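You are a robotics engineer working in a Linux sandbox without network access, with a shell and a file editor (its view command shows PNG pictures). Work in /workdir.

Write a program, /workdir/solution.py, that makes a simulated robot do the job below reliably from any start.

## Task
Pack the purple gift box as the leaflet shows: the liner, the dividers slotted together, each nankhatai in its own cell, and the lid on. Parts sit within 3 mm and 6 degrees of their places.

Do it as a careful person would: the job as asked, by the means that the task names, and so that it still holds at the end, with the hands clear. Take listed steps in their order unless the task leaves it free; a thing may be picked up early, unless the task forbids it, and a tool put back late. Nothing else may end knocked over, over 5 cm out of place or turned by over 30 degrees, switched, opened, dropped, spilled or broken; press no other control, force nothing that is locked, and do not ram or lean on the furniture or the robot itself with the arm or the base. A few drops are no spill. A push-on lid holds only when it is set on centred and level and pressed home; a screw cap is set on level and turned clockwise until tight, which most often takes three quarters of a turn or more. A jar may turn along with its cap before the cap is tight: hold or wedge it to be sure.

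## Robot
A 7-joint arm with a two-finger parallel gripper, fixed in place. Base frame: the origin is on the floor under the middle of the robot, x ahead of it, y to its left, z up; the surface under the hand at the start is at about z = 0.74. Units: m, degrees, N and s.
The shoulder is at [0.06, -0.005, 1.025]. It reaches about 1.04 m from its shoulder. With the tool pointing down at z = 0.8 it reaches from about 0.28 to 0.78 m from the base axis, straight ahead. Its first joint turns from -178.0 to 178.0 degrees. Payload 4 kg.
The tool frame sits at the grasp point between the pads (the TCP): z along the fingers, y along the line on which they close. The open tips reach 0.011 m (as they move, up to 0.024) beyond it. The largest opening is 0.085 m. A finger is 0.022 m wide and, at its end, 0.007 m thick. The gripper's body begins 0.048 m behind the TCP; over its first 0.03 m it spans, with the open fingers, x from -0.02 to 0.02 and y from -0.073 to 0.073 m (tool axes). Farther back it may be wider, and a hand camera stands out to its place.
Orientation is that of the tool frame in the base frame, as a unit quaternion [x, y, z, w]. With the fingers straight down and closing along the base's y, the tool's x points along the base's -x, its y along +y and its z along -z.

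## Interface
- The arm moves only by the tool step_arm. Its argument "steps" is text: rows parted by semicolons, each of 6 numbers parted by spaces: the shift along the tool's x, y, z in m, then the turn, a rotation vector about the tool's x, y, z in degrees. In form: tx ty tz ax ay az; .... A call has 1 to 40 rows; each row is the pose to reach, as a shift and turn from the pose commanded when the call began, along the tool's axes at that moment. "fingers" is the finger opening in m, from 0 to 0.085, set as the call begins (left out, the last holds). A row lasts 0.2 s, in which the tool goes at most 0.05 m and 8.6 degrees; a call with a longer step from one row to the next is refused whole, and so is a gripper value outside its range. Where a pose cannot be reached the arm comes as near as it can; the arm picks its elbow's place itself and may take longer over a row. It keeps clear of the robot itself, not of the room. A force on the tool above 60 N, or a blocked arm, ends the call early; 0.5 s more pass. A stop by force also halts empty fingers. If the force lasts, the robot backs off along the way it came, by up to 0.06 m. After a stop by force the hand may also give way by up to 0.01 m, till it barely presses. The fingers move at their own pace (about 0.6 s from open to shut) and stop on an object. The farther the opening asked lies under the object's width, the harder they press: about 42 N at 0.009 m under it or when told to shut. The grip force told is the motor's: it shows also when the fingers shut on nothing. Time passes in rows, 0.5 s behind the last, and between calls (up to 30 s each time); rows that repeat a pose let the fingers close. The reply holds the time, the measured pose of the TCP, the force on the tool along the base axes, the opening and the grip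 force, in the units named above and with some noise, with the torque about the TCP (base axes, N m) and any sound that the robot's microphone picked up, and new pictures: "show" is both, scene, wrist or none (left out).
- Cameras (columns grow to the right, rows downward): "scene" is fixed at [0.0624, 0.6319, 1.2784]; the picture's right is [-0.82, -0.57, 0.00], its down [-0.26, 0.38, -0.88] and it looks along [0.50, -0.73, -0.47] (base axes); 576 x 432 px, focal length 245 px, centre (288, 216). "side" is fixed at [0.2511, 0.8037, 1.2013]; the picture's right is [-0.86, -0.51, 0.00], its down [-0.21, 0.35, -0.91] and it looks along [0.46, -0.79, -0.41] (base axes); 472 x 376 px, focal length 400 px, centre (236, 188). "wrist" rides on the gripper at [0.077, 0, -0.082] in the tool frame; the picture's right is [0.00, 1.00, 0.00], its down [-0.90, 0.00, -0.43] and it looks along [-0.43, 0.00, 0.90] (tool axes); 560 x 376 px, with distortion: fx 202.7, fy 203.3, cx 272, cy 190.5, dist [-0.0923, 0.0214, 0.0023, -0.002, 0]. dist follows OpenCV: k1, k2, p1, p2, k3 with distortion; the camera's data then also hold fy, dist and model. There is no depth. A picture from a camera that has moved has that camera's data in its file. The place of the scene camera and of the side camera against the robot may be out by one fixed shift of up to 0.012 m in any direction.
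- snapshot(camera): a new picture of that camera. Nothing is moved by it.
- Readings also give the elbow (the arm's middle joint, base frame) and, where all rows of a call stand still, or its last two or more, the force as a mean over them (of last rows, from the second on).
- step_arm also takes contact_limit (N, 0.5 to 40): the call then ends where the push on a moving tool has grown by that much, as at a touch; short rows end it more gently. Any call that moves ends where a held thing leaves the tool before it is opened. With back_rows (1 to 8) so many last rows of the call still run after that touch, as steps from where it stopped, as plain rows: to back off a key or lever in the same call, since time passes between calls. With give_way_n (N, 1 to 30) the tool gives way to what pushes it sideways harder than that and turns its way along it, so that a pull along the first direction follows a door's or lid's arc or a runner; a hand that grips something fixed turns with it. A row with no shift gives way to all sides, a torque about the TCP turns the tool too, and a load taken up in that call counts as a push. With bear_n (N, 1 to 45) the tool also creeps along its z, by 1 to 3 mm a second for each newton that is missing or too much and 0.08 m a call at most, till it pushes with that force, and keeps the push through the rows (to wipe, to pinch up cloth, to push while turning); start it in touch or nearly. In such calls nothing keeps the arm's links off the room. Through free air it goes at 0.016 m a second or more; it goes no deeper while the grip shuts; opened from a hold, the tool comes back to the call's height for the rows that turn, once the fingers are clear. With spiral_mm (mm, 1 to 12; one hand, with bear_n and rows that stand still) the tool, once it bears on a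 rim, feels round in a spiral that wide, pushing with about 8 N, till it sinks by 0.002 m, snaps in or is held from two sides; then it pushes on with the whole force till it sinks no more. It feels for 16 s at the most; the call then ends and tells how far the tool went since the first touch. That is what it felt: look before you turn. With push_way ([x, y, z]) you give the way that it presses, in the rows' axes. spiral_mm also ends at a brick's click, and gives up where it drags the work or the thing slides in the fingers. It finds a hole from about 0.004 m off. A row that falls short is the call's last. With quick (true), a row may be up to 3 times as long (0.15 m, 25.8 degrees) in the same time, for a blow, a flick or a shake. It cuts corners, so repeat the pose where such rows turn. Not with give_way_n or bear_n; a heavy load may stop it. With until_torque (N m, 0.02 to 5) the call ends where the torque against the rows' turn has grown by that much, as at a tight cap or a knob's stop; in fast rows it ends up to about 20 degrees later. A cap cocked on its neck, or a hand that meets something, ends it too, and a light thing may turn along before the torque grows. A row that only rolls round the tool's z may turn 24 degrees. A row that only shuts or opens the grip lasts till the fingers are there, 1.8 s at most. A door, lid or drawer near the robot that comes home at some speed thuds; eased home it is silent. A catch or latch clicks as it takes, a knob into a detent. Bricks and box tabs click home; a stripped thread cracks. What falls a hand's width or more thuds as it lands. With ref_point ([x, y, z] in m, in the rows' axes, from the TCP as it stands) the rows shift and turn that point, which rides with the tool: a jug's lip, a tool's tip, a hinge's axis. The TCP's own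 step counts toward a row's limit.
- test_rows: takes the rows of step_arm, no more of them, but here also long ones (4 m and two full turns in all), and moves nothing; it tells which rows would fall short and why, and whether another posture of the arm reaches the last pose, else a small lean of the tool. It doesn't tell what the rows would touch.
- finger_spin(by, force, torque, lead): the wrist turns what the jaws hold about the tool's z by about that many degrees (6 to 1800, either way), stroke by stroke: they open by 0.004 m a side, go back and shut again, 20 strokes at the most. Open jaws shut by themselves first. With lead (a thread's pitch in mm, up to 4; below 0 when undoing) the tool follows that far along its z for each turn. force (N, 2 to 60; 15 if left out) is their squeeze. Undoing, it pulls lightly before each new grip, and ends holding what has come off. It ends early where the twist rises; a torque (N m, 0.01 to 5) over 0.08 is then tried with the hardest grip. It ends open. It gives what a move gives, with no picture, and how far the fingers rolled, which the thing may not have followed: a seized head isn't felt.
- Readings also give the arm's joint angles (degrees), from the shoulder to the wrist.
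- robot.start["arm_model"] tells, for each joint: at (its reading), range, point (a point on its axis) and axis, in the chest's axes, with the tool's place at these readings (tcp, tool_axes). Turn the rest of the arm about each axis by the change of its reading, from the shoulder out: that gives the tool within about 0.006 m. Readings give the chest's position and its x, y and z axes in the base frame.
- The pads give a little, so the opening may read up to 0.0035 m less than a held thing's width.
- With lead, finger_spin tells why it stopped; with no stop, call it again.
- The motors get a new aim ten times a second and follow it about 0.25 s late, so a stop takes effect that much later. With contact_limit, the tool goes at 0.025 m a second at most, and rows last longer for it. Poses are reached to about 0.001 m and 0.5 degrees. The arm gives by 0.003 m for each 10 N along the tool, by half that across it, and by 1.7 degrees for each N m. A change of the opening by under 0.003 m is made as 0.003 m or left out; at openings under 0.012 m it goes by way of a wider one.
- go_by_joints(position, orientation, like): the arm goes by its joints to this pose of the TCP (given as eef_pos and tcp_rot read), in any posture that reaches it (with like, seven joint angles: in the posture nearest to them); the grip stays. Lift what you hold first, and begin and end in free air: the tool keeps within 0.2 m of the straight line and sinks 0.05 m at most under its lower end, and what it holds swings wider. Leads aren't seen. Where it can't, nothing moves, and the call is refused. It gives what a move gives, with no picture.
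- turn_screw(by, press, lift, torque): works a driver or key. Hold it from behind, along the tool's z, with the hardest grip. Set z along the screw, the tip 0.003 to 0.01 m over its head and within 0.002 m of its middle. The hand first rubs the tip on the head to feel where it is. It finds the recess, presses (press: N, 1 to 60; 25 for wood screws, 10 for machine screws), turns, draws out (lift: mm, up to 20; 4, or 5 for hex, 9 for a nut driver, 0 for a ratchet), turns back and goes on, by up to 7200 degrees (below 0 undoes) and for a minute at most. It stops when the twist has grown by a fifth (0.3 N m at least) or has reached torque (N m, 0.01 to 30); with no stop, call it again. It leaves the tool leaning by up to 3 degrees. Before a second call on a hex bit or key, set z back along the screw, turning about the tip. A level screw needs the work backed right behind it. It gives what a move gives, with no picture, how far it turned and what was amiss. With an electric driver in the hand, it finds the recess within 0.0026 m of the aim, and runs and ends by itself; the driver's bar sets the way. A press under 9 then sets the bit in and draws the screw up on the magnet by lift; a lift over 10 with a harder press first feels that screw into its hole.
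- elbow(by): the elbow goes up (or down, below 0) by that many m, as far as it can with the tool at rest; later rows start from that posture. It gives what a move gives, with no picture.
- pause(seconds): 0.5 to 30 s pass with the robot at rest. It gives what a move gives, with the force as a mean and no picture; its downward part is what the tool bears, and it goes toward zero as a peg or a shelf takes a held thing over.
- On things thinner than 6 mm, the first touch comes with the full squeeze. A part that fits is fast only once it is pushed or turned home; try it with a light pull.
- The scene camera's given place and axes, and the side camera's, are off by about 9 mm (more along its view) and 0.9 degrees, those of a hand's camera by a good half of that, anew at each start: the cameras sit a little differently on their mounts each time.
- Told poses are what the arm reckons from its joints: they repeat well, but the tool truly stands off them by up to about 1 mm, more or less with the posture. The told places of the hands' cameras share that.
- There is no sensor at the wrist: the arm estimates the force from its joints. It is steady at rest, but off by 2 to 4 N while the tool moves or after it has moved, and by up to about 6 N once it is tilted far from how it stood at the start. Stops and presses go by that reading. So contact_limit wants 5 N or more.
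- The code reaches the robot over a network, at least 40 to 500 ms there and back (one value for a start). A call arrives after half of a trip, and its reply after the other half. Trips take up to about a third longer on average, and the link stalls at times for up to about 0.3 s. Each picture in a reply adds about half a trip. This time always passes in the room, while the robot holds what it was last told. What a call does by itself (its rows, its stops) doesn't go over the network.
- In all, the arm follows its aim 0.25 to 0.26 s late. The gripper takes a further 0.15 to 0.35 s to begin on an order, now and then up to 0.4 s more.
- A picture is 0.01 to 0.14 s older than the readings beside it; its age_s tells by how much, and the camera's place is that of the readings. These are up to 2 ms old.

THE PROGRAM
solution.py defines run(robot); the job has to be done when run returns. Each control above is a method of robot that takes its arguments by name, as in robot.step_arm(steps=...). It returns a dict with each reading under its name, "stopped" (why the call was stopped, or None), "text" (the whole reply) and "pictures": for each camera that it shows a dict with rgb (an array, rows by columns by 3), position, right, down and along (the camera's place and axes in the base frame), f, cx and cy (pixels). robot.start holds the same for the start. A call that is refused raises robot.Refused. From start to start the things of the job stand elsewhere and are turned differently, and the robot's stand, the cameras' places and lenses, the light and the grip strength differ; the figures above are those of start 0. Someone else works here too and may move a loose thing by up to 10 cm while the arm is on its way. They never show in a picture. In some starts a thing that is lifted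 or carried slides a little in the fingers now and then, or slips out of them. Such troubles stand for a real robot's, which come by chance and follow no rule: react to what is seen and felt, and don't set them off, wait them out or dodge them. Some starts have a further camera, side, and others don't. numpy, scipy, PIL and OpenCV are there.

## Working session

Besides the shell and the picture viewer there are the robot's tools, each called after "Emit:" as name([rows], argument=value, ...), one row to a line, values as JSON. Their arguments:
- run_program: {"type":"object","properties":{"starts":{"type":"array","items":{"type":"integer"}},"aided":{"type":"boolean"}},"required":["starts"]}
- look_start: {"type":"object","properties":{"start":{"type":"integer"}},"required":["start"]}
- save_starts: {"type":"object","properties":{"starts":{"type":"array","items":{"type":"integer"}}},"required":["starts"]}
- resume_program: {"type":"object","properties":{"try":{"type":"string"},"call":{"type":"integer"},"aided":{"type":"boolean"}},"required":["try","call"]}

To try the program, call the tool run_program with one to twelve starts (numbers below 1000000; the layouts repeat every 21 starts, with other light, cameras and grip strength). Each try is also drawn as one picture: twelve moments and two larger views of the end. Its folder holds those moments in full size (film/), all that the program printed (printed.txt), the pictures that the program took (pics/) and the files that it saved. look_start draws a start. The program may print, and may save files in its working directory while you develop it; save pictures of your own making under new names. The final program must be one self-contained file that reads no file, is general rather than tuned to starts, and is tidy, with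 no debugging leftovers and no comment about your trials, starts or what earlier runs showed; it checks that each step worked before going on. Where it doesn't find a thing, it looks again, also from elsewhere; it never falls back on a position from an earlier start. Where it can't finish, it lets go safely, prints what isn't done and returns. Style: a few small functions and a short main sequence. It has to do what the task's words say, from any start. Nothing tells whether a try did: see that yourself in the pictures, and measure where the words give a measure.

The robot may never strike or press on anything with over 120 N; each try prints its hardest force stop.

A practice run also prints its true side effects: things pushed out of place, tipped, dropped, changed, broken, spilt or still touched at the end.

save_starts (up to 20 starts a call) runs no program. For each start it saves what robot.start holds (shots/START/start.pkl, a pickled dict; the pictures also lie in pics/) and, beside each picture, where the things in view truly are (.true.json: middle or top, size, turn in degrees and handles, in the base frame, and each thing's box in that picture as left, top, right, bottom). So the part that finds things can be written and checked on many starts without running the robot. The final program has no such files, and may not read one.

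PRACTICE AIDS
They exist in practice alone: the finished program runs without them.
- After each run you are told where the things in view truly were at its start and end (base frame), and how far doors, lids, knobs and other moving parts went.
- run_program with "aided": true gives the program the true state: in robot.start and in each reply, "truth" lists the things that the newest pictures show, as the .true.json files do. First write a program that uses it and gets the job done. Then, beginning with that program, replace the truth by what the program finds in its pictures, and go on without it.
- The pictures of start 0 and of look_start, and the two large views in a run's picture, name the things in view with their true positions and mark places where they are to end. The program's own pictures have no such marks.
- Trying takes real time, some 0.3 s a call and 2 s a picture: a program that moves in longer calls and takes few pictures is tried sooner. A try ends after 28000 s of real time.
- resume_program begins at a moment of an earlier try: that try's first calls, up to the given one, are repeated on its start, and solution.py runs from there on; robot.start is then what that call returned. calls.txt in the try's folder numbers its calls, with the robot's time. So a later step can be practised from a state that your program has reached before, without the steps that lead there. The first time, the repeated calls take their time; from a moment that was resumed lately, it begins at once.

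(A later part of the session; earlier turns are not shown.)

```bash
cd /workdir; for d in runs/054*; do echo == $d; grep -h "TROUBLE\|Not done\|Stopped\|CRASH" $d/notes.txt $d/printed.txt | head -8; grep "true?" $d/notes.txt | tail -1; done; OMP_NUM_THREADS=1 python3 dev/an.py 054 | head -40
```

```text
== runs/054_start323
[342] TROUBLE lid: dropped on purpose
[355] TROUBLE lid: dropped on purpose
[368] TROUBLE lid: dropped on purpose
[381] TROUBLE lid: dropped on purpose
[398] TROUBLE lid: it does not go in
[418]    true? 1.00 [ 0.382 -0.494  0.308] [-0.008 -0.131 -0.059]
== runs/054_start326
[93] TROUBLE short divider: it slipped out of the fingers
[375] TROUBLE lid: dropped on purpose
[386] TROUBLE lid: dropped on purpose
[398] TROUBLE lid: dropped on purpose
[410] TROUBLE lid: dropped on purpose
[433]    true? 1.00 [-0.13  -0.968  0.547] [-0.093  0.098  0.033]
== runs/054_start332
[181] TROUBLE pistachio nankhatai in row 3, column 1: it is no longer where it was
[379] TROUBLE lid: dropped on purpose
[391] TROUBLE lid: dropped on purpose
[408] TROUBLE lid: dropped on purpose
[421] TROUBLE lid: dropped on purpose
[440]    true? 1.00 [-0.311  0.067  0.729] [0.002 0.033 0.256]
== runs/054_start339
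[12] TROUBLE liner: it is no longer where it was
[340] TROUBLE lid: dropped on purpose
[352] TROUBLE lid: dropped on purpose
[364] TROUBLE lid: dropped on purpose
[377] TROUBLE lid: dropped on purpose
[402]    true? 1.00 [-0.238 -0.974  0.5  ] [ 0.134 -0.091  0.129]
== runs/054_start343
[329] TROUBLE lid: dropped on purpose
[341] TROUBLE lid: dropped on purpose
[354] TROUBLE lid: dropped on purpose
[366] TROUBLE lid: dropped on purpose
[386]    true? 1.00 [-0.026 -0.75   0.298] [0.005 0.008 0.324]
== runs/054_start350
[42] TROUBLE long divider: it does not go in
[302] TROUBLE cocoa nankhatai in row 2, column 2: it is no longer where it was
[373] TROUBLE lid: dropped on purpose
[385] TROUBLE lid: dropped on purpose
[402] TROUBLE lid: dropped on purpose
[419] TROUBLE lid: dropped on purpose
[444]    true? 1.00 [-0.103 -0.384  0.52 ] [ 0.247 -0.19   0.185]
== runs/054_start351
[61] TROUBLE short divider: it slipped out of the fingers
[382] TROUBLE lid: dropped on purpose
[395] TROUBLE lid: dropped on purpose
[408] TROUBLE lid: dropped on purpose
[421] TROUBLE lid: dropped on purpose
[439]    true? 1.00 [ 0.332 -0.83   0.553] [ 0.156  0.007 -0.014]
== runs/054_start413
[238] TROUBLE rose nankhatai in row 3, column 2: it is no longer where it was
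[352] TROUBLE lid: dropped on purpose
[364] TROUBLE lid: dropped on purpose
[377] TROUBLE lid: dropped on purpose
[394] TROUBLE lid: dropped on purpose
[417]    true? 1.00 [ 0.1   -0.481  0.046] [ 0.201 -0.219  0.1  ]
== runs/054_start431
[344] TROUBLE lid: dropped on purpose
[356] TROUBLE lid: dropped on purpose
[369] TROUBLE lid: dropped on purpose
[382] TROUBLE lid: dropped on purpose
[400]    true? 1.00 [-0.015 -1.385  0.743] [-0.02  -0.069  0.108]
== runs/054_start446
[122] TROUBLE pistachio nankhatai in row 1, column 4: it is no longer where it was
[353] TROUBLE lid: dropped on purpose
[365] TROUBLE lid: dropped on purpose
[378] TROUBLE lid: dropped on purpose
[394] TROUBLE lid: dropped on purpose
[413]    true? 1.00 [-0.086 -0.957  0.445] [-0.041  0.106  0.129]
== runs/054_start452
[99] TROUBLE short divider: it slipped out of the fingers
[383] TROUBLE lid: dropped on purpose
[396] TROUBLE lid: dropped on purpose
[409] TROUBLE lid: dropped on purpose
[422] TROUBLE lid: dropped on purpose
[441]    true? 1.00 [ 0.281 -0.728  0.511] [-0.014  0.034  0.246]
== runs/054_start467
[176] TROUBLE rose nankhatai in row 1, column 3: it is no longer where it was
[339] TROUBLE lid: dropped on purpose
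[351] TROUBLE lid: dropped on purpose
[364] TROUBLE lid: dropped on purpose
[381] TROUBLE lid: dropped on purpose
[401]    true? 1.00 [-0.558 -0.943  0.378] [-0.045  0.058 -0.061]
##### 054_start323
[334] == lid
[342] TROUBLE lid: dropped on purpose
[346] track lid 1.00 [-19.062 79.561 16.749] -0.16 8.6
[347] true? 0.34 [ 2.956 -1.68 -2.805] [-1.163 3.815 -1.689]
[347] NOT DONE
[355] TROUBLE lid: dropped on purpose
[359] track lid 1.00 [-25.242 114.167 6.605] -0.07 9.6
[360] true? 0.21 [-1.129 1.841 2.327] [-2.218 3.914 -1.897]
[360] NOT DONE
[368] TROUBLE lid: dropped on purpose
[372] track lid 1.00 [-25.91 130.845 3.026] 6.32 5.1
[373] true? 0.23 [ 4.993 0.29 -0.82 ] [ 2.263 2.942 -1.702]
[373] NOT DONE
[381] TROUBLE lid: dropped on purpose
[385] true? 0.30 [ 5.137 0.06 -0.723] [ 2.615 2.933 -1.73 ]
[385] NOT DONE
[397] STOP stopped in row 6: the force on the tool changed by as much as was asked [0.1, -1.4, -0.3] [ 0.51 -0.235 15.066]
[398] STOP stopped in row 3: the force on the tool changed by as much as was asked [0.7, -1.9, 0.4] [ 0.21 -0.035 14.966]
[398] TROUBLE lid: it does not go in
[404] true? 0.29 [ 5.819 -0.082 -0.742] [ 3.046 3.392 -1.984]
[404] NOT DONE
##### 054_start326
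[87] == short divider
[93] STOP stopped in row 4: the held thing left the tool [0.4, 2.3, -1.3] [-0.131 0.507 0.395]
[93] TROUBLE short divider: it slipped out of the fingers
[97] placed 0.07 [5.442 3.48 1.141]
[97] NOT DONE
[194] == pistachio nankhatai in row 3, column 4
[214] landed 0.87482923 [ 2.5 0.249 28. ]
[368] == lid
[375] TROUBLE lid: dropped on purpose
[379] true? 0.00 [ 0. -1.014 0.143] [-0.001 0.008 0.025]
[379] NOT DONE
[386] TROUBLE lid: dropped on purpose
[390] true? 0.00 [ 0.001 -0.964 0.134] [-0. 0.012 0.04 ]
[390] NOT DONE
[398] TROUBLE lid: dropped on purpose
[402] true? 0.00 [ 0.001 -1.113 0.154] [-0. 0.008 0.025]
[402] NOT DONEException ignored on flushing sys.stdout:
BrokenPipeError: [Errno 32] Broken pipe
```

```bash
cd /workdir; cat src/a_geom.py src/b_view.py src/c_edges.py
```

```text
"""Packs the gift box: liner, long and short dividers, twelve nankhatai, lid."""
from contextlib import suppress
from functools import cache
from itertools import product

import cv2
import numpy as np
from scipy.ndimage import gaussian_filter1d, map_coordinates
from scipy.optimize import least_squares
from scipy.spatial.transform import Rotation

# ---------------------------------------------------------------- the parts (m)
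TABLE = 0.74
BOX = (0.220, 0.168, 0.016)
LINER = (0.2126, 0.1606, 0.024)
LID = (0.220, 0.168, 0.023)
LONG, SHORT = (0.205, 0.002, 0.018), (0.153, 0.002, 0.018)
RACK = (0.21, 0.13, 0.006)
LEAFLET = (0.427, 0.30)
SLOPE = np.array([0.0, 0.5, 0.866])  # up the leaflet's face, in its own frame
CAKE = (0.042, 0.042, 0.028)
WALL, FLOOR = 0.003, 0.004
PITCH = 0.052
UP = np.array([0.0, 0.0, 1.0])


class Trouble(Exception):
    """A step that did not work."""


# ---------------------------------------------------------------- poses as 4 x 4 matrices
def pose(p=(0, 0, 0), turn=(0, 0, 0)):
    """A shift and a turn (rotation vector, degrees), or an array of them."""
    p, turn = np.broadcast_arrays(np.asarray(p, float), np.asarray(turn, float))
    T = np.zeros((*p.shape[:-1], 4, 4))
    T[..., :3, :3] = Rotation.from_rotvec(turn.reshape(-1, 3).copy(), degrees=True).as_matrix().reshape(*p.shape, 3)
    T[..., :3, 3], T[..., 3, 3] = p, 1
    return T


def level(p, yaw):
    return pose(p, np.multiply.outer(yaw, UP))


def hand(p, heading, lean=0.0):
    """The tool with its camera side toward heading, the fingers leaning that way from straight down."""
    return level(p, heading) @ pose(turn=(0, -lean, 0)) @ pose(turn=(180, 0, 0))


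def pinch(p, heading, lean, gap):
    """The tool with its finger tips, at this opening, on either side of p."""
    return hand(p, heading, lean) @ pose((0, 0, -tip_of(gap)))


def inv(T):
    return np.linalg.inv(T)


def at(T, points):
    return np.asarray(points, float) @ T[:3, :3].T + T[:3, 3]


def raised(T, dz):
    return pose((0, 0, dz)) @ T


def turn_of(T):
    return Rotation.from_matrix(T[:3, :3]).as_rotvec(degrees=True)


def yaw_of(T):
    return np.degrees(np.arctan2(T[1, 0], T[0, 0]))


def tilt_of(T):
    return np.degrees(np.arccos(min(T[2, 2], 1.0)))


def wrap(angle, period=360.0):
    return (angle + period / 2) % period - period / 2


def norm(v):
    return np.linalg.norm(v, axis=-1)


def tip_of(gap):
    """How far the finger tips reach beyond the TCP at this opening."""
    return np.sqrt(0.0575 ** 2 - (gap / 2 - 0.0057) ** 2) - 0.033


def hand_blocks(gap):
    """The fingers, their links and the palm as (low, high) corners in the tool frame."""
    y, z = gap / 2, tip_of(gap)
    blocks = [((-0.02, -0.04, -0.085), (0.02, 0.04, -0.048))]
    for x, y0, y1, z0, z1 in ((0.011, y, y + 0.008, z - 0.018, z), (0.011, y, y + 0.013, z - 0.036, z - 0.018),
                              (0.0195, y - 0.002, y + 0.03, z - 0.06, z - 0.036),
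                              (0.0195, min(y, 0.012), 0.073, -0.085, z - 0.052)):
        blocks += [((-x, y0, z0), (x, y1, z1)), ((-x, -y1, z0), (x, -y0, z1))]
    return blocks


@cache
def hand_points(gap):
    """Points all over the hand, its camera and the wrist."""
    blocks = hand_blocks(gap) + [((0.04, -0.025, -0.115), (0.112, 0.025, -0.068)),
                                 ((-0.058, -0.02, -0.125), (0.04, 0.02, -0.082)),
                                 ((0.0, -0.046, -0.16), (0.085, 0.046, -0.125)),
                                 ((-0.042, -0.042, -0.3), (0.042, 0.042, -0.085))]
    points = []
    for low, high in blocks:
        spacing = 0.006 if high[2] > -0.02 else 0.014
        ticks = [np.linspace(a, b, 2 + int((b - a) / spacing)) for a, b in zip(low, high)]
        grid = np.stack(np.meshgrid(*ticks), -1).reshape(-1, 3)
        points.append(grid[np.any((grid == low) | (grid == high), 1)])
    return np.concatenate(points)


def corners(size):
    return np.array([(x * size[0] / 2, y * size[1] / 2, 0) for x in (-1, 1) for y in (-1, 1)])


def solid_blocks(size):
    return [((-size[0] / 2, -size[1] / 2, 0), (size[0] / 2, size[1] / 2, size[2]))]


def wall_blocks(size):
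    a, b, h = size[0] / 2, size[1] / 2, size[2]
    return [((-a, -b, 0), (a, WALL - b, h)), ((-a, b - WALL, 0), (a, b, h)),
            ((-a, -b, 0), (WALL - a, b, h)), ((a - WALL, -b, 0), (a, b, h))]


def shadowed(eye, points, T, blocks, margin):
    """Which points the blocks (in frame T) hide from the eye."""
    origin = at(inv(T), eye)
    way = at(inv(T), points) - origin + 1e-12
    hit = np.zeros(way.shape[:-1], bool)
    for low, high in blocks:
        a, b = (np.array(low) - margin - origin) / way, (np.array(high) + margin - origin) / way
        near, far = np.minimum(a, b).max(-1), np.maximum(a, b).min(-1)
        hit |= (near < far) & (near < 1) & (far > 0)
    return hit


# ---------------------------------------------------------------- pictures
class Eye:
    """The hand camera's mount and white balance, both refined while the job runs."""

    def __init__(self):
        self.told = self.mount = pose((0.077, 0, -0.0817), (0, -25.5, 0)) @ pose(turn=(0, 0, 90))
        self.white = np.ones(3, np.float32)


def tool_of(reply):
    return pose(reply['eef_pos'], Rotation.from_quat(reply['tcp_rot']).as_rotvec(degrees=True))


def camera_of(picture):
    axes = np.c_[picture['right'], picture['down'], picture['along']]
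    return pose(picture['position'], Rotation.from_matrix(axes).as_rotvec(degrees=True))


def chroma(rgb):
    """Log ratios red/green and blue/green, and the log of green."""
    logs = np.log(rgb + 6)
    return logs[..., 0] - logs[..., 1], logs[..., 2] - logs[..., 1], logs[..., 1]


class View:
    """A picture of the hand camera, with the tool's pose."""

    def __init__(self, reply, eye):
        self.picture, self.eye = reply['pictures']['wrist'], eye
        self.raw = self.picture['rgb'].astype(np.float32)
        self.gap = reply['finger_gap']
        self.reading = tool_of(reply)

    @property
    def tool(self):
        T = camera_of(self.picture) @ inv(self.eye.told)  # the camera's axes are told more finely
        T[:3, 3] = self.reading[:3, 3]
        return T

    @property
    def camera(self):
        return self.tool @ self.eye.mount

    @property
    def rgb(self):
        return (self.raw + 6) * self.eye.white - 6

    def pixels(self, local):
        """Pixels of points given in the camera's frame; far outside for those behind it."""
        p = self.picture
        depth = np.maximum(local[..., 2], 1e-3)
        x, y = local[..., 0] / depth, local[..., 1] / depth
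        k1, k2, p1, p2, k3 = p.get('dist', np.zeros(5))
        r = x * x + y * y
        s = 1 + r * (k1 + r * (k2 + r * k3))
        return np.stack([p['cx'] + p['f'] * (x * s + 2 * p1 * x * y + p2 * (r + 2 * x * x)),
                         p['cy'] + p.get('fy', p['f']) * (y * s + p1 * (r + 2 * y * y) + 2 * p2 * x * y)], -1)

    def project(self, points):
        return self.pixels(at(inv(self.camera), points))

    def framed(self, points, border=4):
        uv = self.project(points)
        return np.all((uv > border) & (uv < np.array(self.raw.shape[1::-1]) - 1 - border), -1)

    def sees(self, points, screens=(), border=4):
        """Which points are in the picture and hidden neither by the hand nor by screens (pose, blocks, margin)."""
        seen = self.framed(points, border)
        for T, blocks, margin in [(self.tool, hand_blocks(self.gap), 0.002), *screens]:
            seen[seen] = ~shadowed(self.camera[:3, 3], points[seen], T, blocks, margin)
        return seen

    def hand_mask(self):
        """The pixels that the hand covers, and the picture's border."""
        mask = np.ones(self.raw.shape[:2], np.uint8)
        mask[2:-2, 2:-2] = 0
        for block in hand_blocks(self.gap):
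            points = at(self.tool, np.stack(np.meshgrid(*np.linspace(*block, 6).T), -1).reshape(-1, 3))
            if (near := self.framed(points, -60)).any():
                cv2.fillConvexPoly(mask, cv2.convexHull(np.int32(self.project(points[near]))), 1)
        return cv2.dilate(mask, np.ones((5, 5))) > 0

    def sample(self, image, points):
        uv = np.clip(self.project(points), -9, 9999).astype(np.float32)
        return cv2.remap(image, uv[..., 0], uv[..., 1], cv2.INTER_LINEAR, borderMode=cv2.BORDER_REPLICATE)

    def tones(self, blur):
        """The picture's chroma, its light as against the table's, and where the table shows."""
        a, b, light = chroma(np.maximum(cv2.GaussianBlur(self.rgb, (0, 0), blur), 0))
        table = (np.hypot(a + 0.15, b + 0.07) < 0.1) & (a < -0.07) & (light > 3.5)
        return a, b, light - (np.median(light[table]) if table.sum() > 2000 else 4.8), table

    def colours(self):
        """Masks of the colours that the things have."""
        a, b, light, table = self.tones(0.8)
        return dict(
            table=table,
            purple=(a > 0.15) & (b > 0.3 * a) & (light < -0.25),
            gold=(b < -0.35) & (a > -0.02) & (a < -0.3 * b),
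            brass=(b < -0.2) & (a > -0.02),
            knob=(b < -0.8) & (a > 0.25),
            wood=(a > 0.1) & (b < -1.05 * a) & (b > -3 * a) & (b > -0.7),
            pistachio=(b < -0.28) & (a < 0.02),
            rose=(a > 0.08) & (b > -0.05) & ((b < 0.02 + 0.22 * a) & (light > -0.7) | (a > 0.55) & (b < 0.45 * a)),
            cocoa=(a > 0.16) & (b < -0.35 * a) & (b > -1.15 * a) & (light < 0.25))


def balance(eye, views):
    """Sets the white balance by the table top, the greenest of the large things."""
    a, b, light = chroma(np.concatenate([cv2.blur(v.raw, (5, 5))[::3, ::3] for v in views]))
    a, b = a[light > 3.8], b[light > 3.8]
    green = abs(a + b / 2 - np.percentile(a + b / 2, 8)) < 0.05
    eye.white = np.exp([-0.15 - np.median(a[green]), 0, -0.07 - np.median(b[green])]).astype(np.float32)


class Plan:
    """Colour masks of several views, laid over a level plane and seen from above."""

    def __init__(self, views, centre, half, height, step, screens=()):
        self.step = step
        ticks = np.arange(-half, half, step)
        x, y = np.meshgrid(centre[0] + ticks, centre[1] + ticks)
        self.points = np.dstack([x, y, np.full_like(x, height)])
        self.masks, total = {}, 1e-6
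        for view in views:
            weight = view.sees(self.points, screens) / norm(self.points - view.camera[:3, 3]) ** 6
            total = total + weight
            for name, mask in view.colours().items():
                self.masks[name] = self.masks.get(name, 0) + weight * view.sample(mask.astype(np.float32), self.points)
        self.masks = {name: (mask / total).astype(np.float32) for name, mask in self.masks.items()}
        self.seen = (total > 1e-5).astype(np.float32)

    def rectangle(self, terms, size):
        """The level pose and score of the best match. A term is (image, from, to, weight): the image's mean
        over the band between these two distances outside the rectangle's outline."""
        n = int(np.hypot(*size[:2]) / 2 / self.step) + 8
        x, y = np.meshgrid(*[np.arange(-n, n + 1) * self.step] * 2)
        best = (None, -np.inf)
        for yaw in range(0, 180, 3):
            c, s = np.cos(np.radians(yaw)), np.sin(np.radians(yaw))
            out = np.maximum(abs(c * x + s * y) - size[0] / 2, abs(c * y - s * x) - size[1] / 2)
            score = 0
            for image, lo, hi, weight in terms:
                band = ((out > lo) & (out <= hi)).astype(np.float32)
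                score = score + weight * cv2.filter2D(image, -1, band / band.sum(), borderType=cv2.BORDER_CONSTANT)
            i = np.unravel_index(score.argmax(), score.shape)
            if score[i] > best[1]:
                best = (level((*self.points[i][:2], TABLE), yaw), score[i])
        return best

    def find(self, name, rigour=1.0):
        m = self.masks
        size, least, terms = {
            'box': (BOX, 0.7, [(m['purple'], -1, 0, 1), (m['purple'], 0.004, 0.016, -0.5), (m['knob'], -1, -0.06, -3)]),
            'lid': (LID, 0.9, [(m['purple'], -0.05, 0, 1), (m['purple'], 0.004, 0.016, -0.5), (m['knob'], -1, -0.06, 2)]),
            'liner': (LINER, 0.5, [(m['brass'], -0.007, 0.004, 1), (m['brass'], -1, -0.025, -1)]),
            'rack': (RACK, 0.4, [(m['wood'], -1, 0, 1), (m['wood'], 0.004, 0.016, -1), (m['table'], 0.004, 0.016, 0.2)]),
        }[name]
        T, score = self.rectangle(terms, size)
        print('   find', name, '%.2f' % score)  #D
        return T if score > rigour * least else None


# ---------------------------------------------------------------- fitting parts to their edges
GREEN, GREENISH, GOLD, WHITE = (0, 1, 0), (-0.6, 1, -0.4), (1, 0, -0.5), (0, 0, 1)
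PURPLE, LIGHT, PAPER = (0.7, 0, 0.7), (0.3, 0.4, 0.3), (1, -0.6, 0)


class Edge:
    """Points on a part's edge. The channel rises toward `across`; with a width, it is a bright strip.
    The edge counts only where the camera is at least `slant` off it toward `side`."""

    def __init__(self, points, along, across, channel, width=0.0, side=(0, 0, 0), slant=0.01):
        self.points = np.array(points, float).reshape(-1, 3)
        self.along, self.across, self.side = (np.array(v, float) for v in (along, across, side))
        self.channel, self.width, self.slant = np.array(channel, np.float32), width, slant * norm(self.side)


def outline(size, z, channel, inset=0.0, rise=1, side=0, width=0.0):
    """The four sides of a rectangle; rise and side are +1 for outward and -1 for inward."""
    edges = []
    for out in np.array([(1, 0, 0), (-1, 0, 0), (0, 1, 0), (0, -1, 0)]):
        along = np.cross(UP, out)
        reach, half = abs(out[:2]) @ size[:2] / 2 - inset, abs(along[:2]) @ size[:2] / 2 - inset - 0.007
        points = out * reach + UP * z + np.outer(np.linspace(-half, half, int(half / 0.002)), along)
        edges.append(Edge(points, along, out * rise, channel, width, out * side))
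    return edges


def find_edge(view, T, edge, window, screens):
    """Looks across an edge for it: the part's points that are in sight, where they show, the normals
    in the picture, which of them were found, and whether they run along x."""
    world, R = at(T, edge.points), T[:3, :3]
    keep = (view.camera[:3, 3] - world) @ R @ edge.side >= edge.slant
    keep[keep] = view.sees(world[keep], screens)
    if not keep.any():
        return None
    world = world[keep]
    uv = view.project(world)
    tangent = view.project(world + 1e-4 * R @ edge.along) - uv
    tangent /= norm(tangent)[:, None]
    normal = tangent[:, ::-1] * (1, -1)
    scale = np.sum((view.project(world + 1e-4 * R @ edge.across) - uv) * normal, 1) / 1e-4
    normal *= np.sign(scale)[:, None]
    half = np.maximum(abs(scale) * edge.width / 2, 0.9) * (edge.width > 0)
    steps = np.arange(-window, window + 0.01, 0.25)
    image = view.rgb @ edge.channel

    def slope(shift):
        s = np.arange(-window - 2, window + 2.01, 0.25) + shift[:, None]
        grid = (uv[:, None, None] + s[..., None, None] * normal[:, None, None]
                + np.arange(-1, 2)[:, None] * tangent[:, None, None])
        profile = map_coordinates(image, [grid[..., 1], grid[..., 0]], order=1, mode='nearest').mean(2)
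        return 4 * gaussian_filter1d(profile, 2, axis=1, order=1)[:, 8:-8]

    flanks = [slope(-half), -slope(half)] if edge.width else [slope(half)]
    score = np.min(flanks, 0) + 0.3 * np.mean(flanks, 0)
    peak = (score * (1 - 0.3 * (steps / window) ** 2)).argmax(1)
    rows, offset, found = np.arange(len(uv)), 0, True
    for flank in flanks:
        near = np.where(abs(np.arange(len(steps)) - peak[:, None]) <= 3, flank, -np.inf).argmax(1)
        i = np.clip(near, 1, len(steps) - 2)
        a, b, c = flank[rows, i - 1], flank[rows, i], flank[rows, i + 1]
        found = found & (b > 2.5) & (b >= a) & (b >= c)
        offset = offset + (steps[i] + np.clip(0.125 * (a - c) / np.minimum(a - 2 * b + c, -1e-6), -0.2, 0.2))
    uv += normal * (offset / len(flanks))[:, None]
    return edge.points[keep], uv, normal, found, np.full(len(uv), edge.along[0] != 0)


class Sighting:
    """All the edge points of a part that one view shows."""

    def __init__(self, view, T, edges, window, screens=()):
        hits = [h for h in (find_edge(view, T, e, window, screens) for e in edges) if h]
        hits.append((np.zeros((0, 3)), np.zeros((0, 2)), np.zeros((0, 2)), np.zeros(0, bool), np.zeros(0, bool)))
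        points, uv, normal, found, way = (np.concatenate(column) for column in zip(*hits))
        self.view, self.expected = view, np.bincount(way, minlength=2)
        self.points, self.uv, self.normal, self.way = points[found], uv[found], normal[found], way[found]

    def errors(self, in_camera):
        return np.sum((self.view.pixels(at(in_camera, self.points)) - self.uv) * self.normal, 1)

    def share(self, T):
        """The share of the expected points that lie where this pose puts them, in the worse of the two directions."""
        agree = abs(self.errors(inv(self.view.camera) @ T)) < 0.8
        return min(np.bincount(self.way[agree], minlength=2) / np.maximum(self.expected, 10))


def nudge(x):
    """A pose from millimetres and degrees."""
    x = np.asarray(x)
    return pose(x[..., :3] / 1000, x[..., 3:6])


def solve(errors, x, slack, window):
    """Robust least squares of pixel errors, with x held near zero within its slack."""
    scale = max(0.25, window / 6)

    def cost(x):
        e = errors(x)
        return np.r_[np.sign(e) * np.sqrt(np.log1p((e / scale) ** 2)) * scale, x / slack]
    return least_squares(cost, x, x_scale=np.minimum(slack, 1), max_nfev=15).x


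FLAT = np.array([30, 30, 1e-3, 1e-3, 1e-3, 10])  # how far a part may be off (mm, degrees) when it lies on something
LOOSE = np.array([30, 30, 20, 10, 10, 10])
NARROW, WIDE = (7, 4, 2, 1.5), (14, 7, 4, 2, 1.5)  # how far from where they are expected edges are sought (px)
SURE, SEEN, FAINT = 0.75, 0.36, 0.15  # shares of a part's edge points: beyond doubt, enough to measure, a trace


def fit(view, T, edges, slack=FLAT, screens=(), windows=NARROW):
    """The pose near T that best explains a part's edges, and the share of edge points that agree."""
    x, in_camera = np.zeros(6), inv(view.camera) @ T
    for window in windows:
        sighting = Sighting(view, T @ nudge(x), edges, window, screens)
        x = solve(lambda x: sighting.errors(in_camera @ nudge(x)), x, slack, window)
    return T @ nudge(x), sighting.share(T @ nudge(x))


def best_fit(fits):
    """The best of these fits, or the first that leaves nothing to be wished for."""
    best = (None, -1)
    for result in fits:
        best = max(best, result, key=lambda result: result[1])
        if best[1] > 0.95:
            break
    return best


def shows_at(view, T, edges, screens=()):
    """Whether a part shows, if only faintly, about where it is thought to be."""
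    fitted, share = fit(view, T, edges, FLAT, screens)
    print('   shows', '%.2f' % share, abs(at(fitted - T, corners(BOX))).max() * 1e3)  #D
    return share > FAINT and abs(at(fitted - T, corners(BOX))).max() < 0.003


def divider_edges(size):
    """The ends of a standing divider's top, and that edge of it which is away from the camera."""
    half, top = size[0] / 2, size[2]
    x = np.arange(0.008 - half, half - 0.007, 0.002)
    line = np.outer(x[abs(wrap(x - (size == SHORT) * PITCH / 2, PITCH)) > 0.005], (1, 0, 0)) + top * UP
    return ([Edge([(s * half, 0, top)] * 10, (0, 1, 0), (-s, 0, 0), WHITE) for s in (-1, 1)]
            + [Edge(line + (0, s * 0.0011, 0), (1, 0, 0), (0, -s, 0), WHITE, side=(0, -s, 0), slant=0) for s in (-1, 1)])


def leaflet_edges():
    half = LEAFLET[0] / 2
    sides = [Edge((end * half, 0, 0) + np.outer(np.linspace(0.01, 0.15, 30), SLOPE), SLOPE, (-end, 0, 0), PAPER)
             for end in (-1, 1)]
    return sides + [Edge(np.outer(np.linspace(-half, half, 80), (1, 0, 0)), (1, 0, 0), SLOPE, PAPER)]


EDGES = dict(box=outline(BOX, BOX[2], GREENISH, side=-1) + outline(BOX, 0, GREEN, side=1)
             + outline(BOX, BOX[2], PURPLE, inset=WALL, side=-1) + outline(BOX, BOX[2], PURPLE, rise=-1, side=1),
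             liner=outline(LINER, LINER[2], GOLD, inset=WALL / 2, width=WALL),
             lid=outline((0.2, 0.1483), LID[2], LIGHT, width=0.0012))


def calibrate(eye, views, parts):
    """Refines the camera's mount from views of parts (pose, edges) on the table.
    Gives the parts' poses and the share of edge points that agree."""
    x = np.zeros(7 + 3 * len(parts))
    slack = np.r_[30, 30, 30, 3, 3, 3, 3, [30, 30, 10] * len(parts)]
    tools = [view.tool for view in views]

    def poses(x):
        return [T @ nudge([dx, dy, x[6], 0, 0, yaw]) for (T, _), (dx, dy, yaw) in zip(parts, x[7:].reshape(-1, 3))]

    def errors(x):
        mount, placed = eye.told @ nudge(x), poses(x)
        return np.concatenate([s.errors(inv(tool @ mount) @ T)
                               for tool, row in zip(tools, sightings) for s, T in zip(row, placed)])

    for window in (12, 8, 5, 3, 2, 1.5):
        sightings = [[Sighting(view, T, edges, window) for T, (_, edges) in zip(poses(x), parts)] for view in views]
        x = solve(errors, x, slack, window)
        eye.mount = eye.told @ nudge(x)
    return poses(x), min(row[0].share(poses(x)[0]) for row in sightings)
```

```bash
cd /workdir; cat src/d_arm.py src/e_bench.py
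```

```text
# ---------------------------------------------------------------- the arm
HAND_LENGTH = 0.31   # from the wrist's centre to the TCP
REACH = 0.722        # from the shoulder to the wrist's centre, with the elbow still a little bent
FOLDED = 0.3         # the same, with the elbow bent nearly to its end


class Arm:
    def __init__(self, robot):
        self.robot, self.reply = robot, robot.start
        self.aim = self.tool
        self.eye = Eye()
        self.load = np.zeros((0, 3))  # the corners of what the hand holds, in the tool frame
        self.left_at = self.aim       # where it last parted with a thing
        self.shoulder = np.array(robot.start['chest position']) + robot.start['arm_model']['point'][1]

    @property
    def tool(self):
        return tool_of(self.reply)

    @property
    def gap(self):
        return self.reply['finger_gap']

    @property
    def holding(self):
        return len(self.load) > 0 and self.gap > 0.001

    def bearing(self, p):
        return np.degrees(np.arctan2(p[1] - self.shoulder[1], p[0] - self.shoulder[0]))

    def stretch(self, T):
        return norm(at(T, (0, 0, -HAND_LENGTH)) - self.shoulder)

    def reaches(self, *poses, reach=REACH):
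        return all(FOLDED < self.stretch(T) < reach and abs(self.split(T)[3]) < 135 for T in poses)

    def in_reach(self, T, reach=REACH):
        """T, shifted on the level to or from the shoulder as far as the arm needs."""
        arm = at(T, (0, 0, -HAND_LENGTH)) - self.shoulder
        span = np.sqrt(np.maximum(np.square([FOLDED, reach]) - arm[2] ** 2, 0))
        return pose((*(arm[:2] * (np.clip(norm(arm[:2]), *span) / norm(arm[:2]) - 1)), 0)) @ T

    def polar(self, radius, bearing, z):
        return at(level((*self.shoulder[:2], z), bearing), (radius, 0, 0))

    def split(self, T):
        """A pose as wrist x and y, TCP height, heading from the wrist's bearing, and lean (rotation vector)."""
        wrist = at(T, (0, 0, -HAND_LENGTH))
        axis = np.cross(-UP, T[:3, 2])
        lean = axis / max(norm(axis), 1e-9) * np.degrees(np.arccos(np.clip(-T[2, 2], -1, 1)))
        heading = yaw_of(pose(turn=-lean) @ T)
        return np.r_[wrist[:2], T[2, 3], wrap(heading - self.bearing(wrist)), at(level(np.zeros(3), -heading), lean)]

    def join(self, v):
        T = level(np.zeros(3), self.bearing(v) + v[3]) @ pose(turn=v[4:]) @ pose(turn=(180, 0, 0))
        T[:3, 3] = *(v[:2] + HAND_LENGTH * T[:2, 2]), v[2]
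        return T

    def between(self, A, B, pace):
        """Row poses from A to B that stay within reach and never wind the wrist up."""
        a, b = self.split(A), self.split(B)
        for n in range(1, 400):
            poses = [A] + [self.in_reach(self.join(a + (b - a) * i / n), np.inf) for i in range(1, n)] + [B]
            steps = [inv(P) @ Q for P, Q in zip(poses, poses[1:])]
            if all(norm(S[:3, 3]) <= pace * 1.001 and norm(turn_of(S)) <= min(8.2, 400 * pace) for S in steps):
                break
        return poses[1:]

    def step(self, poses, **options):
        """One call. Keeps the aim in step with the pose that the robot has been told. Tells whether it ran to its end."""
        rows = [np.r_[S[:3, 3], turn_of(S)] for S in (inv(self.aim) @ T for T in poses)]
        self.reply = self.robot.step_arm(steps='; '.join(' '.join(f'{v:.6f}' for v in row) for row in rows), **options)
        if self.reply['stopped'] or 'out of reach' in self.reply['text']:
            print('   STOP', self.reply['stopped'], '|', self.reply['text'].split('time:')[0][:200], self.reply['wrist_force'], (self.tool[:3, 3] - poses[-1][:3, 3]) * 1e3)  #D
            way, gone = (poses[-1] - self.aim)[:3, 3], (self.tool - self.aim)[:3, 3]
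            on_line = "row's line" in str(self.reply['stopped'])
            self.aim = pose(way * (way @ gone) / (way @ way + 1e-12)) @ self.aim if on_line else self.tool
            if 'left the tool' not in str(self.reply['stopped']):
                return False
            self.unload()
            raise Trouble('it slipped out of the fingers')
        miss = inv(poses[-1]) @ self.tool
        follow = 0 if 'contact_limit' in options else 0.25 / max(1.0, norm(miss[:3, 3]) / 0.0015)
        self.aim = poses[-1] @ pose(follow * miss[:3, 3], follow * turn_of(miss))
        return True

    def attempt(self, *waypoints, pace=0.045, rest=1, show='none', **options):
        """Goes through the waypoints. Tells whether it got to the last."""
        poses = [self.aim]
        for T in waypoints:
            poses += self.between(poses[-1], T, pace)
        poses = poses[1:] + [poses[-1]] * rest
        while poses:
            batch, poses = poses[:30], poses[30:]
            if not self.step(batch, show='none' if poses else show, **options):
                return False
        return True

    def move(self, *waypoints, **options):
        if not self.attempt(*waypoints, **options):
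            raise Trouble(f"the arm stopped short: {self.reply['stopped'] or 'out of reach'}")

    def lower(self, T, limit, **options):
        """Comes down to T by feel. Tells whether it got there; one stop may be the force reading's noise."""
        return any(self.attempt(T, contact_limit=limit, **options) or norm(self.tool[:3, 3] - T[:3, 3]) < 0.0012
                   for _ in range(2))

    def rise(self, height, **options):
        self.move(self.in_reach(raised(self.aim, height), REACH + 0.01), **options)

    def look(self, *waypoints, rest=2, **options):
        self.move(*(waypoints or [self.aim]), rest=rest, show='wrist', **options)
        return View(self.reply, self.eye)

    def grip(self, opening):
        self.step([self.aim] * 5, fingers=opening)

    def squeeze(self):
        """The grip force, as the mean of the last reading and a new one."""
        last = self.reply['finger_force']
        self.step([self.aim])
        return (last + self.reply['finger_force']) / 2

    def unload(self):
        if len(self.load):
            self.load, self.left_at = self.load[:0], self.aim

    def release(self, opening):
        self.unload()
        self.grip(opening)

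    def settle(self, T, points):
        """The joints stick a little: comes to T afresh until these points of the tool stand true in plan."""
        bias = np.zeros(3)
        for attempt in range(14):
            side = (-1) ** attempt
            aside = pose((0, 0, 0.004)) @ T @ pose((0.002 * side, 0.002 * side, 0), (0, 0, 2.5 * side))
            self.move(aside, pose(bias) @ T, pace=0.01, rest=2)
            miss = (at(self.tool, points) - at(T, points))[:, :2]
            if abs(miss).max() < 0.0004 * (1 + attempt / 10):
                break
            bias[:2] -= 0.3 * miss.mean(0)
        print('   settle', attempt, (miss * 1e3).round(2).tolist())  #D

    def lift_elbow(self):
        self.reply = self.robot.elbow(by=0.3)

    def unfold(self, bearing):
        """Goes to a pose high over the table, with the elbow up and the wrist in the middle of its range."""
        T = hand(self.polar(0.43, bearing, 1.1), bearing, 32)
        with suppress(self.robot.Refused):
            self.reply = self.robot.go_by_joints(position=T[:3, 3].tolist(), like=[-bearing, 10, 0, 100, 0, 40, 0],
                                                 orientation=Rotation.from_matrix(T[:3, :3]).as_quat().tolist())
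            self.aim = T

    def unwind(self):
        """Undoes it if the wrist has flipped over or the elbow has swung out."""
        upper_arm, forearm = np.abs(self.reply['joint angles'])[[2, 4]]
        if forearm > 100:
            print('   UNWIND', self.reply['joint angles'])  #D
            self.rise(1.1 - self.aim[2, 3])
            self.unfold(self.bearing(self.aim[:3, 3]))
            print('   unwound', self.reply['joint angles'])  #D
        elif upper_arm > 50 and self.reply['elbow'][2] < 1.25:
            print('   elbow', self.reply['joint angles'])  #D
            self.lift_elbow()


# ---------------------------------------------------------------- the bench: where things are, and ways between them
CLEAR = TABLE + 0.075   # the hand and its load travel above this height
OVERVIEWS = ((0.43, 32, (60, 20, -20)), (0.36, 14, (-45, 0, 45, 90)), (0.56, 34, (55, 25, -5, -35)))
BLOCKS = dict(box=wall_blocks(BOX) + solid_blocks((*BOX[:2], FLOOR)), liner=wall_blocks(LINER),
              lid=solid_blocks(LID) + solid_blocks((0.032, 0.032, 0.046)),
              rack=solid_blocks(RACK) + [((x - 0.005, -0.063, 0), (x + 0.005, 0.063, 0.014)) for x in (-0.065, 0.065)])


def ways_to_rest(rough, old_yaw):
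    """How the liner or the lid may rest after a fall, if it shows about there: on top of something, or aslant."""
    aside = [level(rough[:3, 3], old_yaw) @ pose(shift) for shift in 0.02 * corners((1, 1))]
    for T in (rough, level(rough[:3, 3], old_yaw), *aside):
        yield from (raised(T, height) for height in (FLOOR, BOX[2], FLOOR + LINER[2]))
        for way, angle in product(range(0, 360, 45), (7, 12)):
            aslant = T @ pose(turn=at(level(np.zeros(3), way), (angle, 0, 0)))
            yield raised(aslant, T[2, 3] - at(aslant, corners(LID))[:, 2].min())


class Bench:
    def __init__(self, arm):
        self.arm, self.where, self.loose = arm, {}, {'liner', 'lid'}
        self.racked, self.seated = [], []  # dividers as (pose, size); the seated ones in the liner's frame
        self.cakes, self.filled = [], []   # loose cakes, and the cells that have theirs
        self.refuge = None                 # the tool pose at which the thing in the hand can be put down
        self.failures, self.dice = 0, np.random.default_rng(0)

    def whim(self):
        """A cost to add to a grip, so that a step that keeps failing is not tried the same way again."""
        return self.dice.uniform(0, 8) * (self.failures > 1)

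    def dividers(self):
        return self.racked + [(self.where['liner'] @ seat, size) for seat, size in self.seated]

    def solids(self, but=None):
        """The poses and blocks of the things that a hand has to keep clear of."""
        return ([(T, BLOCKS[name]) for name, T in self.where.items() if name != but]
                + [(T, solid_blocks(size)) for T, size in self.dividers()])

    def overviews(self):
        """Pictures of the whole table; each time it is asked, with more of them from elsewhere."""
        arm, views = self.arm, []
        for radius, lean, bearings in OVERVIEWS:
            if arm.aim[2, 3] < 0.95:
                arm.rise(0.95 - arm.aim[2, 3], fingers=0.085)
            views = views + [arm.look(hand(arm.polar(radius, b, 1.1), b, lean), fingers=0.085) for b in bearings]
            yield views

    def survey(self):
        """Finds the things, and the mount and white balance of the camera."""
        arm = self.arm
        arm.unfold(60)
        for views in self.overviews():
            balance(arm.eye, views)
            plan = Plan(views, (0.6, 0.1), 0.72, TABLE + 0.012, 0.004)
            self.where = {name: plan.find(name) for name in BLOCKS}
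            if all(T is not None for T in self.where.values()) and (close := self.calibrate()):
                self.table = self.where['lid'][2, 3] = self.where['rack'][2, 3] = self.where['box'][2, 3]
                self.leaflet = find_leaflet(views + close, self.where['box'], self.where['rack'])
                self.clearing = self.bare_spot(plan, (0.24, 0.07), self.where['liner'][:3, 3])
                return list_cakes(self, views, (0.6, 0.25), 0.6)
        raise Trouble('the parts are not all to be seen')

    def calibrate(self):
        """Looks at the box from all round. Gives the pictures if they agree with each other."""
        arm, box = self.arm, self.where['box']
        bearing = arm.bearing(box[:3, 3])
        spot = level(arm.polar(min(norm(box[:2, 3] - arm.shoulder[:2]), 0.72), bearing, 0), bearing)
        views = [arm.look(hand(at(spot, p), bearing + heading, lean)) for p, heading, lean in (
            ((-0.08, 0, 0.89), -100, 0), ((-0.04, -0.04, 0.88), -50, 25), ((-0.01, 0, 0.86), 0, 30),
            ((-0.07, 0, 0.89), 0, 0), ((-0.04, 0.04, 0.88), 50, 25), ((-0.08, 0, 0.89), 100, 0))]
        poses, share = calibrate(arm.eye, views, [(self.where[name], EDGES[name]) for name in ('box', 'liner')])
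        self.where['box'], self.where['liner'] = poses
        print('cal', share, (inv(arm.eye.told) @ arm.eye.mount)[:3, 3] * 1e3, poses[0][:3, 3], yaw_of(poses[0]))  #D
        return views if share > SEEN else None

    def plan(self, views, centre, half, height, step=0.004):
        """A plan that leaves out what is printed on the leaflet."""
        face = self.leaflet @ pose(turn=(60, 0, 0)) @ pose((0, LEAFLET[1] / 2, -0.002))
        return Plan(views, centre, half, height, step, [(face, solid_blocks((*LEAFLET, 0.002)), 0.001)])

    def bare_spot(self, plan, size, near):
        """The pose of a bare patch of the table in easy reach, and near a point if it can be."""
        radius = norm((plan.points - self.arm.shoulder)[..., :2])
        ahead = at(inv(self.leaflet), plan.points)[..., 1] < -0.1
        ease = np.float32(np.exp(-((radius - 0.55) / 0.25) ** 2) - norm(plan.points - near) + ahead)
        bare = plan.masks['table'] + plan.masks['gold']
        T, score = plan.rectangle([(bare, -1, 0, 1), (bare, 0, 0.03, 0.3), (ease, -1, 0, 0.3)], size)
        print('   bare', '%.2f' % score, T[:3, 3], yaw_of(T))  #D
        return raised(T, self.table - TABLE)

    def spot(self, name, views, rigour=1.0):
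        """Roughly where these views show a thing, turned as nearly as can be as it was; None if they do not."""
        old = self.where[name]
        z = self.table if name in self.loose else old[2, 3]
        T = self.plan(views, old[:3, 3], min(0.15 + 0.13 * len(views), 0.7), z + 0.014).find(name, rigour)
        return None if T is None else level((*T[:2, 3], z), yaw_of(old) + wrap(yaw_of(T) - yaw_of(old), 180))

    def track(self, name, view, screens=()):
        """Measures a thing anew in this view, where it was or else where it shows. Tells whether it did."""
        T, share = fit(view, self.where[name], EDGES[name], FLAT, screens)
        if share < SURE and (rough := self.spot(name, [view], 0.5)) is not None:
            T, share = best_fit([(T, share), fit(view, rough, EDGES[name], FLAT, screens, WIDE)])
            if share < SURE and name in self.loose:
                starts = ways_to_rest(rough, yaw_of(self.where[name]))
                fallen = best_fit(fit(view, start, EDGES[name], LOOSE, screens, WIDE) for start in starts)
                T, share = fallen if fallen[1] > share + 0.15 else (T, share)
        print('   track', name, '%.2f' % share, (T[:3, 3] - self.where[name][:3, 3]) * 1e3, '%.2f' % wrap(yaw_of(T) - yaw_of(self.where[name])), '%.1f' % tilt_of(T))  #D
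        if share > (0.55 if name in self.loose else SEEN):
            self.where[name] = T
            if name == 'liner' and name not in self.loose:
                self.where['box'] = raised(T, -FLOOR)
            return True
        return False

    def unmoved(self, name, view, screens):
        return shows_at(view, self.where[name], EDGES[name], screens)

    def above(self, p, height=0.12):
        """A pose from which the camera looks down on p."""
        bearing = self.arm.bearing(p)
        lean = np.interp(norm(p[:2] - self.arm.shoulder[:2]), (0.25, 0.5, 0.75, 0.98), (-10, 20, 20, 50))
        return self.in_front(hand(at(level(p, bearing), (-0.05, 0, height)), bearing, lean))

    def look_at(self, p, height=0.12):
        self.arm.unwind()
        return self.look(self.above(p, height), fingers=0.085)

    def searches(self, p, *heights):
        """Ever wider sets of pictures in which to look for a thing that was at p."""
        yield from ([self.look_at(p, height)] for height in (*heights, 0.26))
        yield from self.overviews()

    def locate(self, name):
        """Goes to look at a thing, and searches for it if it is not there. Gives the view that shows it."""
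        searches = self.searches(self.where[name][:3, 3])
        for _ in range(7):
            before = self.where[name][:3, 3]
            view = self.look_at(before, 0.13)
            if not self.track(name, view):
                rough = next((T for views in searches if (T := self.spot(name, views)) is not None), None)
                if rough is None:
                    break
                self.where[name] = level(rough[:3, 3], yaw_of(self.where[name]))
            elif norm(self.where[name][:3, 3] - before) < 0.04:
                return view
        raise Trouble(f'the {name} is not to be seen')

    def off_leaflet(self, points):
        """The distance of points from the leaflet and the space behind it."""
        p = at(inv(self.leaflet), points)
        return np.maximum(abs(p[..., 0]) - LEAFLET[0] / 2, p @ np.cross((1, 0, 0), SLOPE))

    def bulk(self, T):
        """Points of the hand and its load with the tool at T."""
        return at(T, np.r_[hand_points(0.085), self.arm.load])

    def in_front(self, T):
        """T, drawn back until the hand is in reach and in front of the leaflet's plane."""
        ahead = at(inv(self.leaflet), self.bulk(T)) @ np.cross((1, 0, 0), SLOPE)
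        return self.arm.in_reach(pose(self.leaflet[:3, 1] * min(0.0, ahead.min() - 0.015) / SLOPE[2]) @ T)

    def way(self, T):
        """Waypoints to T: up, across in front of the leaflet, and down."""
        arm = self.arm
        if norm((inv(arm.aim) @ T)[:3, 3]) < 0.035 and norm(turn_of(inv(arm.aim) @ T)) < 8:
            return [T]
        start, end = (raised(P, max(0.0, CLEAR - self.bulk(P)[:, 2].min())) for P in (arm.aim, T))
        points = [arm.in_reach(start), self.in_front(start), self.in_front(end), arm.in_reach(end)]
        return [P for P, Q in zip(points, [arm.aim] + points) if not np.allclose(P, Q) and not np.allclose(P, T)] + [T]

    def go(self, T, **options):
        self.arm.move(*self.way(T), **options)

    def look(self, T, **options):
        return self.arm.look(*self.way(T), **options)

    def put_down(self):
        if self.arm.holding:
            self.go(raised(self.refuge, 0.025))
            self.arm.lower(self.refuge, 6, pace=0.005)
            if self.arm.gap < WALL - 0.0005:  # lets a divider's foot down on the table, and rights it again
                self.arm.release(0.012)
                self.arm.grip(0.0)

    def let_go(self):
        """Opens the hand and rises."""
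        arm = self.arm
        arm.release(min(arm.gap + 0.012, 0.085))
        arm.rise(max(0.0, CLEAR - self.bulk(arm.aim)[:, 2].min()), pace=0.02)


class Relief:
    """How high things stand round a spot, on a millimetre grid."""

    def __init__(self, bench, centre, but=None):
        self.corner, self.maps = centre[:2] - 0.35, {}
        tops = [at(T, corners(np.subtract(high, low))[[0, 1, 3, 2]] + (*np.add(low, high)[:2] / 2, high[2]))
                for T, blocks in bench.solids(but) for low, high in blocks]
        cakes = [cake.p for cake in bench.cakes if cake is not but] + [at(bench.where['liner'], p) for p in bench.filled]
        circle = np.array([at(level((0, 0, 0), a), (1, 0, 0)) for a in range(0, 360, 15)])
        tops += [p + r * circle + z * UP for p in cakes
                 for r, z in ((0.021, 0.019), (0.0195, 0.022), (0.017, 0.025), (0.013, 0.028))]
        self.heights = np.full((700, 700), TABLE, np.float32)
        for top in sorted(tops, key=lambda top: top[:, 2].max()):
            cv2.fillConvexPoly(self.heights, self.cells(top), float(top[:, 2].max()))

    def cells(self, points):
        return np.round((points[:, :2] - self.corner) * 1000).astype(np.int32)

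    def rise(self, points, margin):
        """How far these points have to rise to be clear of all that stands within margin (mm) of them."""
        if margin not in self.maps:
            disc = cv2.getStructuringElement(cv2.MORPH_ELLIPSE, (2 * margin + 1,) * 2)
            self.maps[margin] = cv2.dilate(self.heights, disc)
        j, i = np.clip(self.cells(points), 0, 699).T
        return np.max(self.maps[margin][i, j] - points[:, 2])


def find_leaflet(views, box, rack):
    """The leaflet's pose. It stands behind the box, as seen from the rack."""
    behind = box if at(inv(box), rack[:3, 3])[1] < 0 else box @ level((0, 0, 0), 180)
    along, up = np.linspace(-1, 1, 15) * LEAFLET[0] / 2, np.linspace(0.01, 0.08, 6)
    rim = [np.outer(along, (1, 0, 0))] + [x * np.array((1, 0, 0)) + np.outer(up, SLOPE) for x in along[[0, -1]]]
    out = np.repeat([-SLOPE, (-1, 0, 0), (1, 0, 0)], [len(r) for r in rim], 0) * 0.008
    poses = np.array([behind @ level((x, y, 0), yaw) for x in np.arange(-0.16, 0.16, 0.008)
                      for y in np.arange(0.08, 0.28, 0.008) for yaw in range(-24, 25, 3)])
    score = 0
    for view in views:
        table = view.colours()['table'].astype(np.float32)
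        inner, outer = (np.einsum('nij,kj->nki', poses[:, :3, :3], np.concatenate(rim) + s * out) + poses[:, None, :3, 3]
                        for s in (-1, 1))
        score = score + np.sum((view.sample(table, outer) - view.sample(table, inner)) * view.framed(outer), 1)
    T = poses[score.argmax()]
    view = max(views, key=lambda v: Sighting(v, T, leaflet_edges(), 1).expected.sum())
    T, share = fit(view, T, leaflet_edges())
    print('leaflet', share, T[:3, 3], yaw_of(T), score.max())  #D
    return T
```

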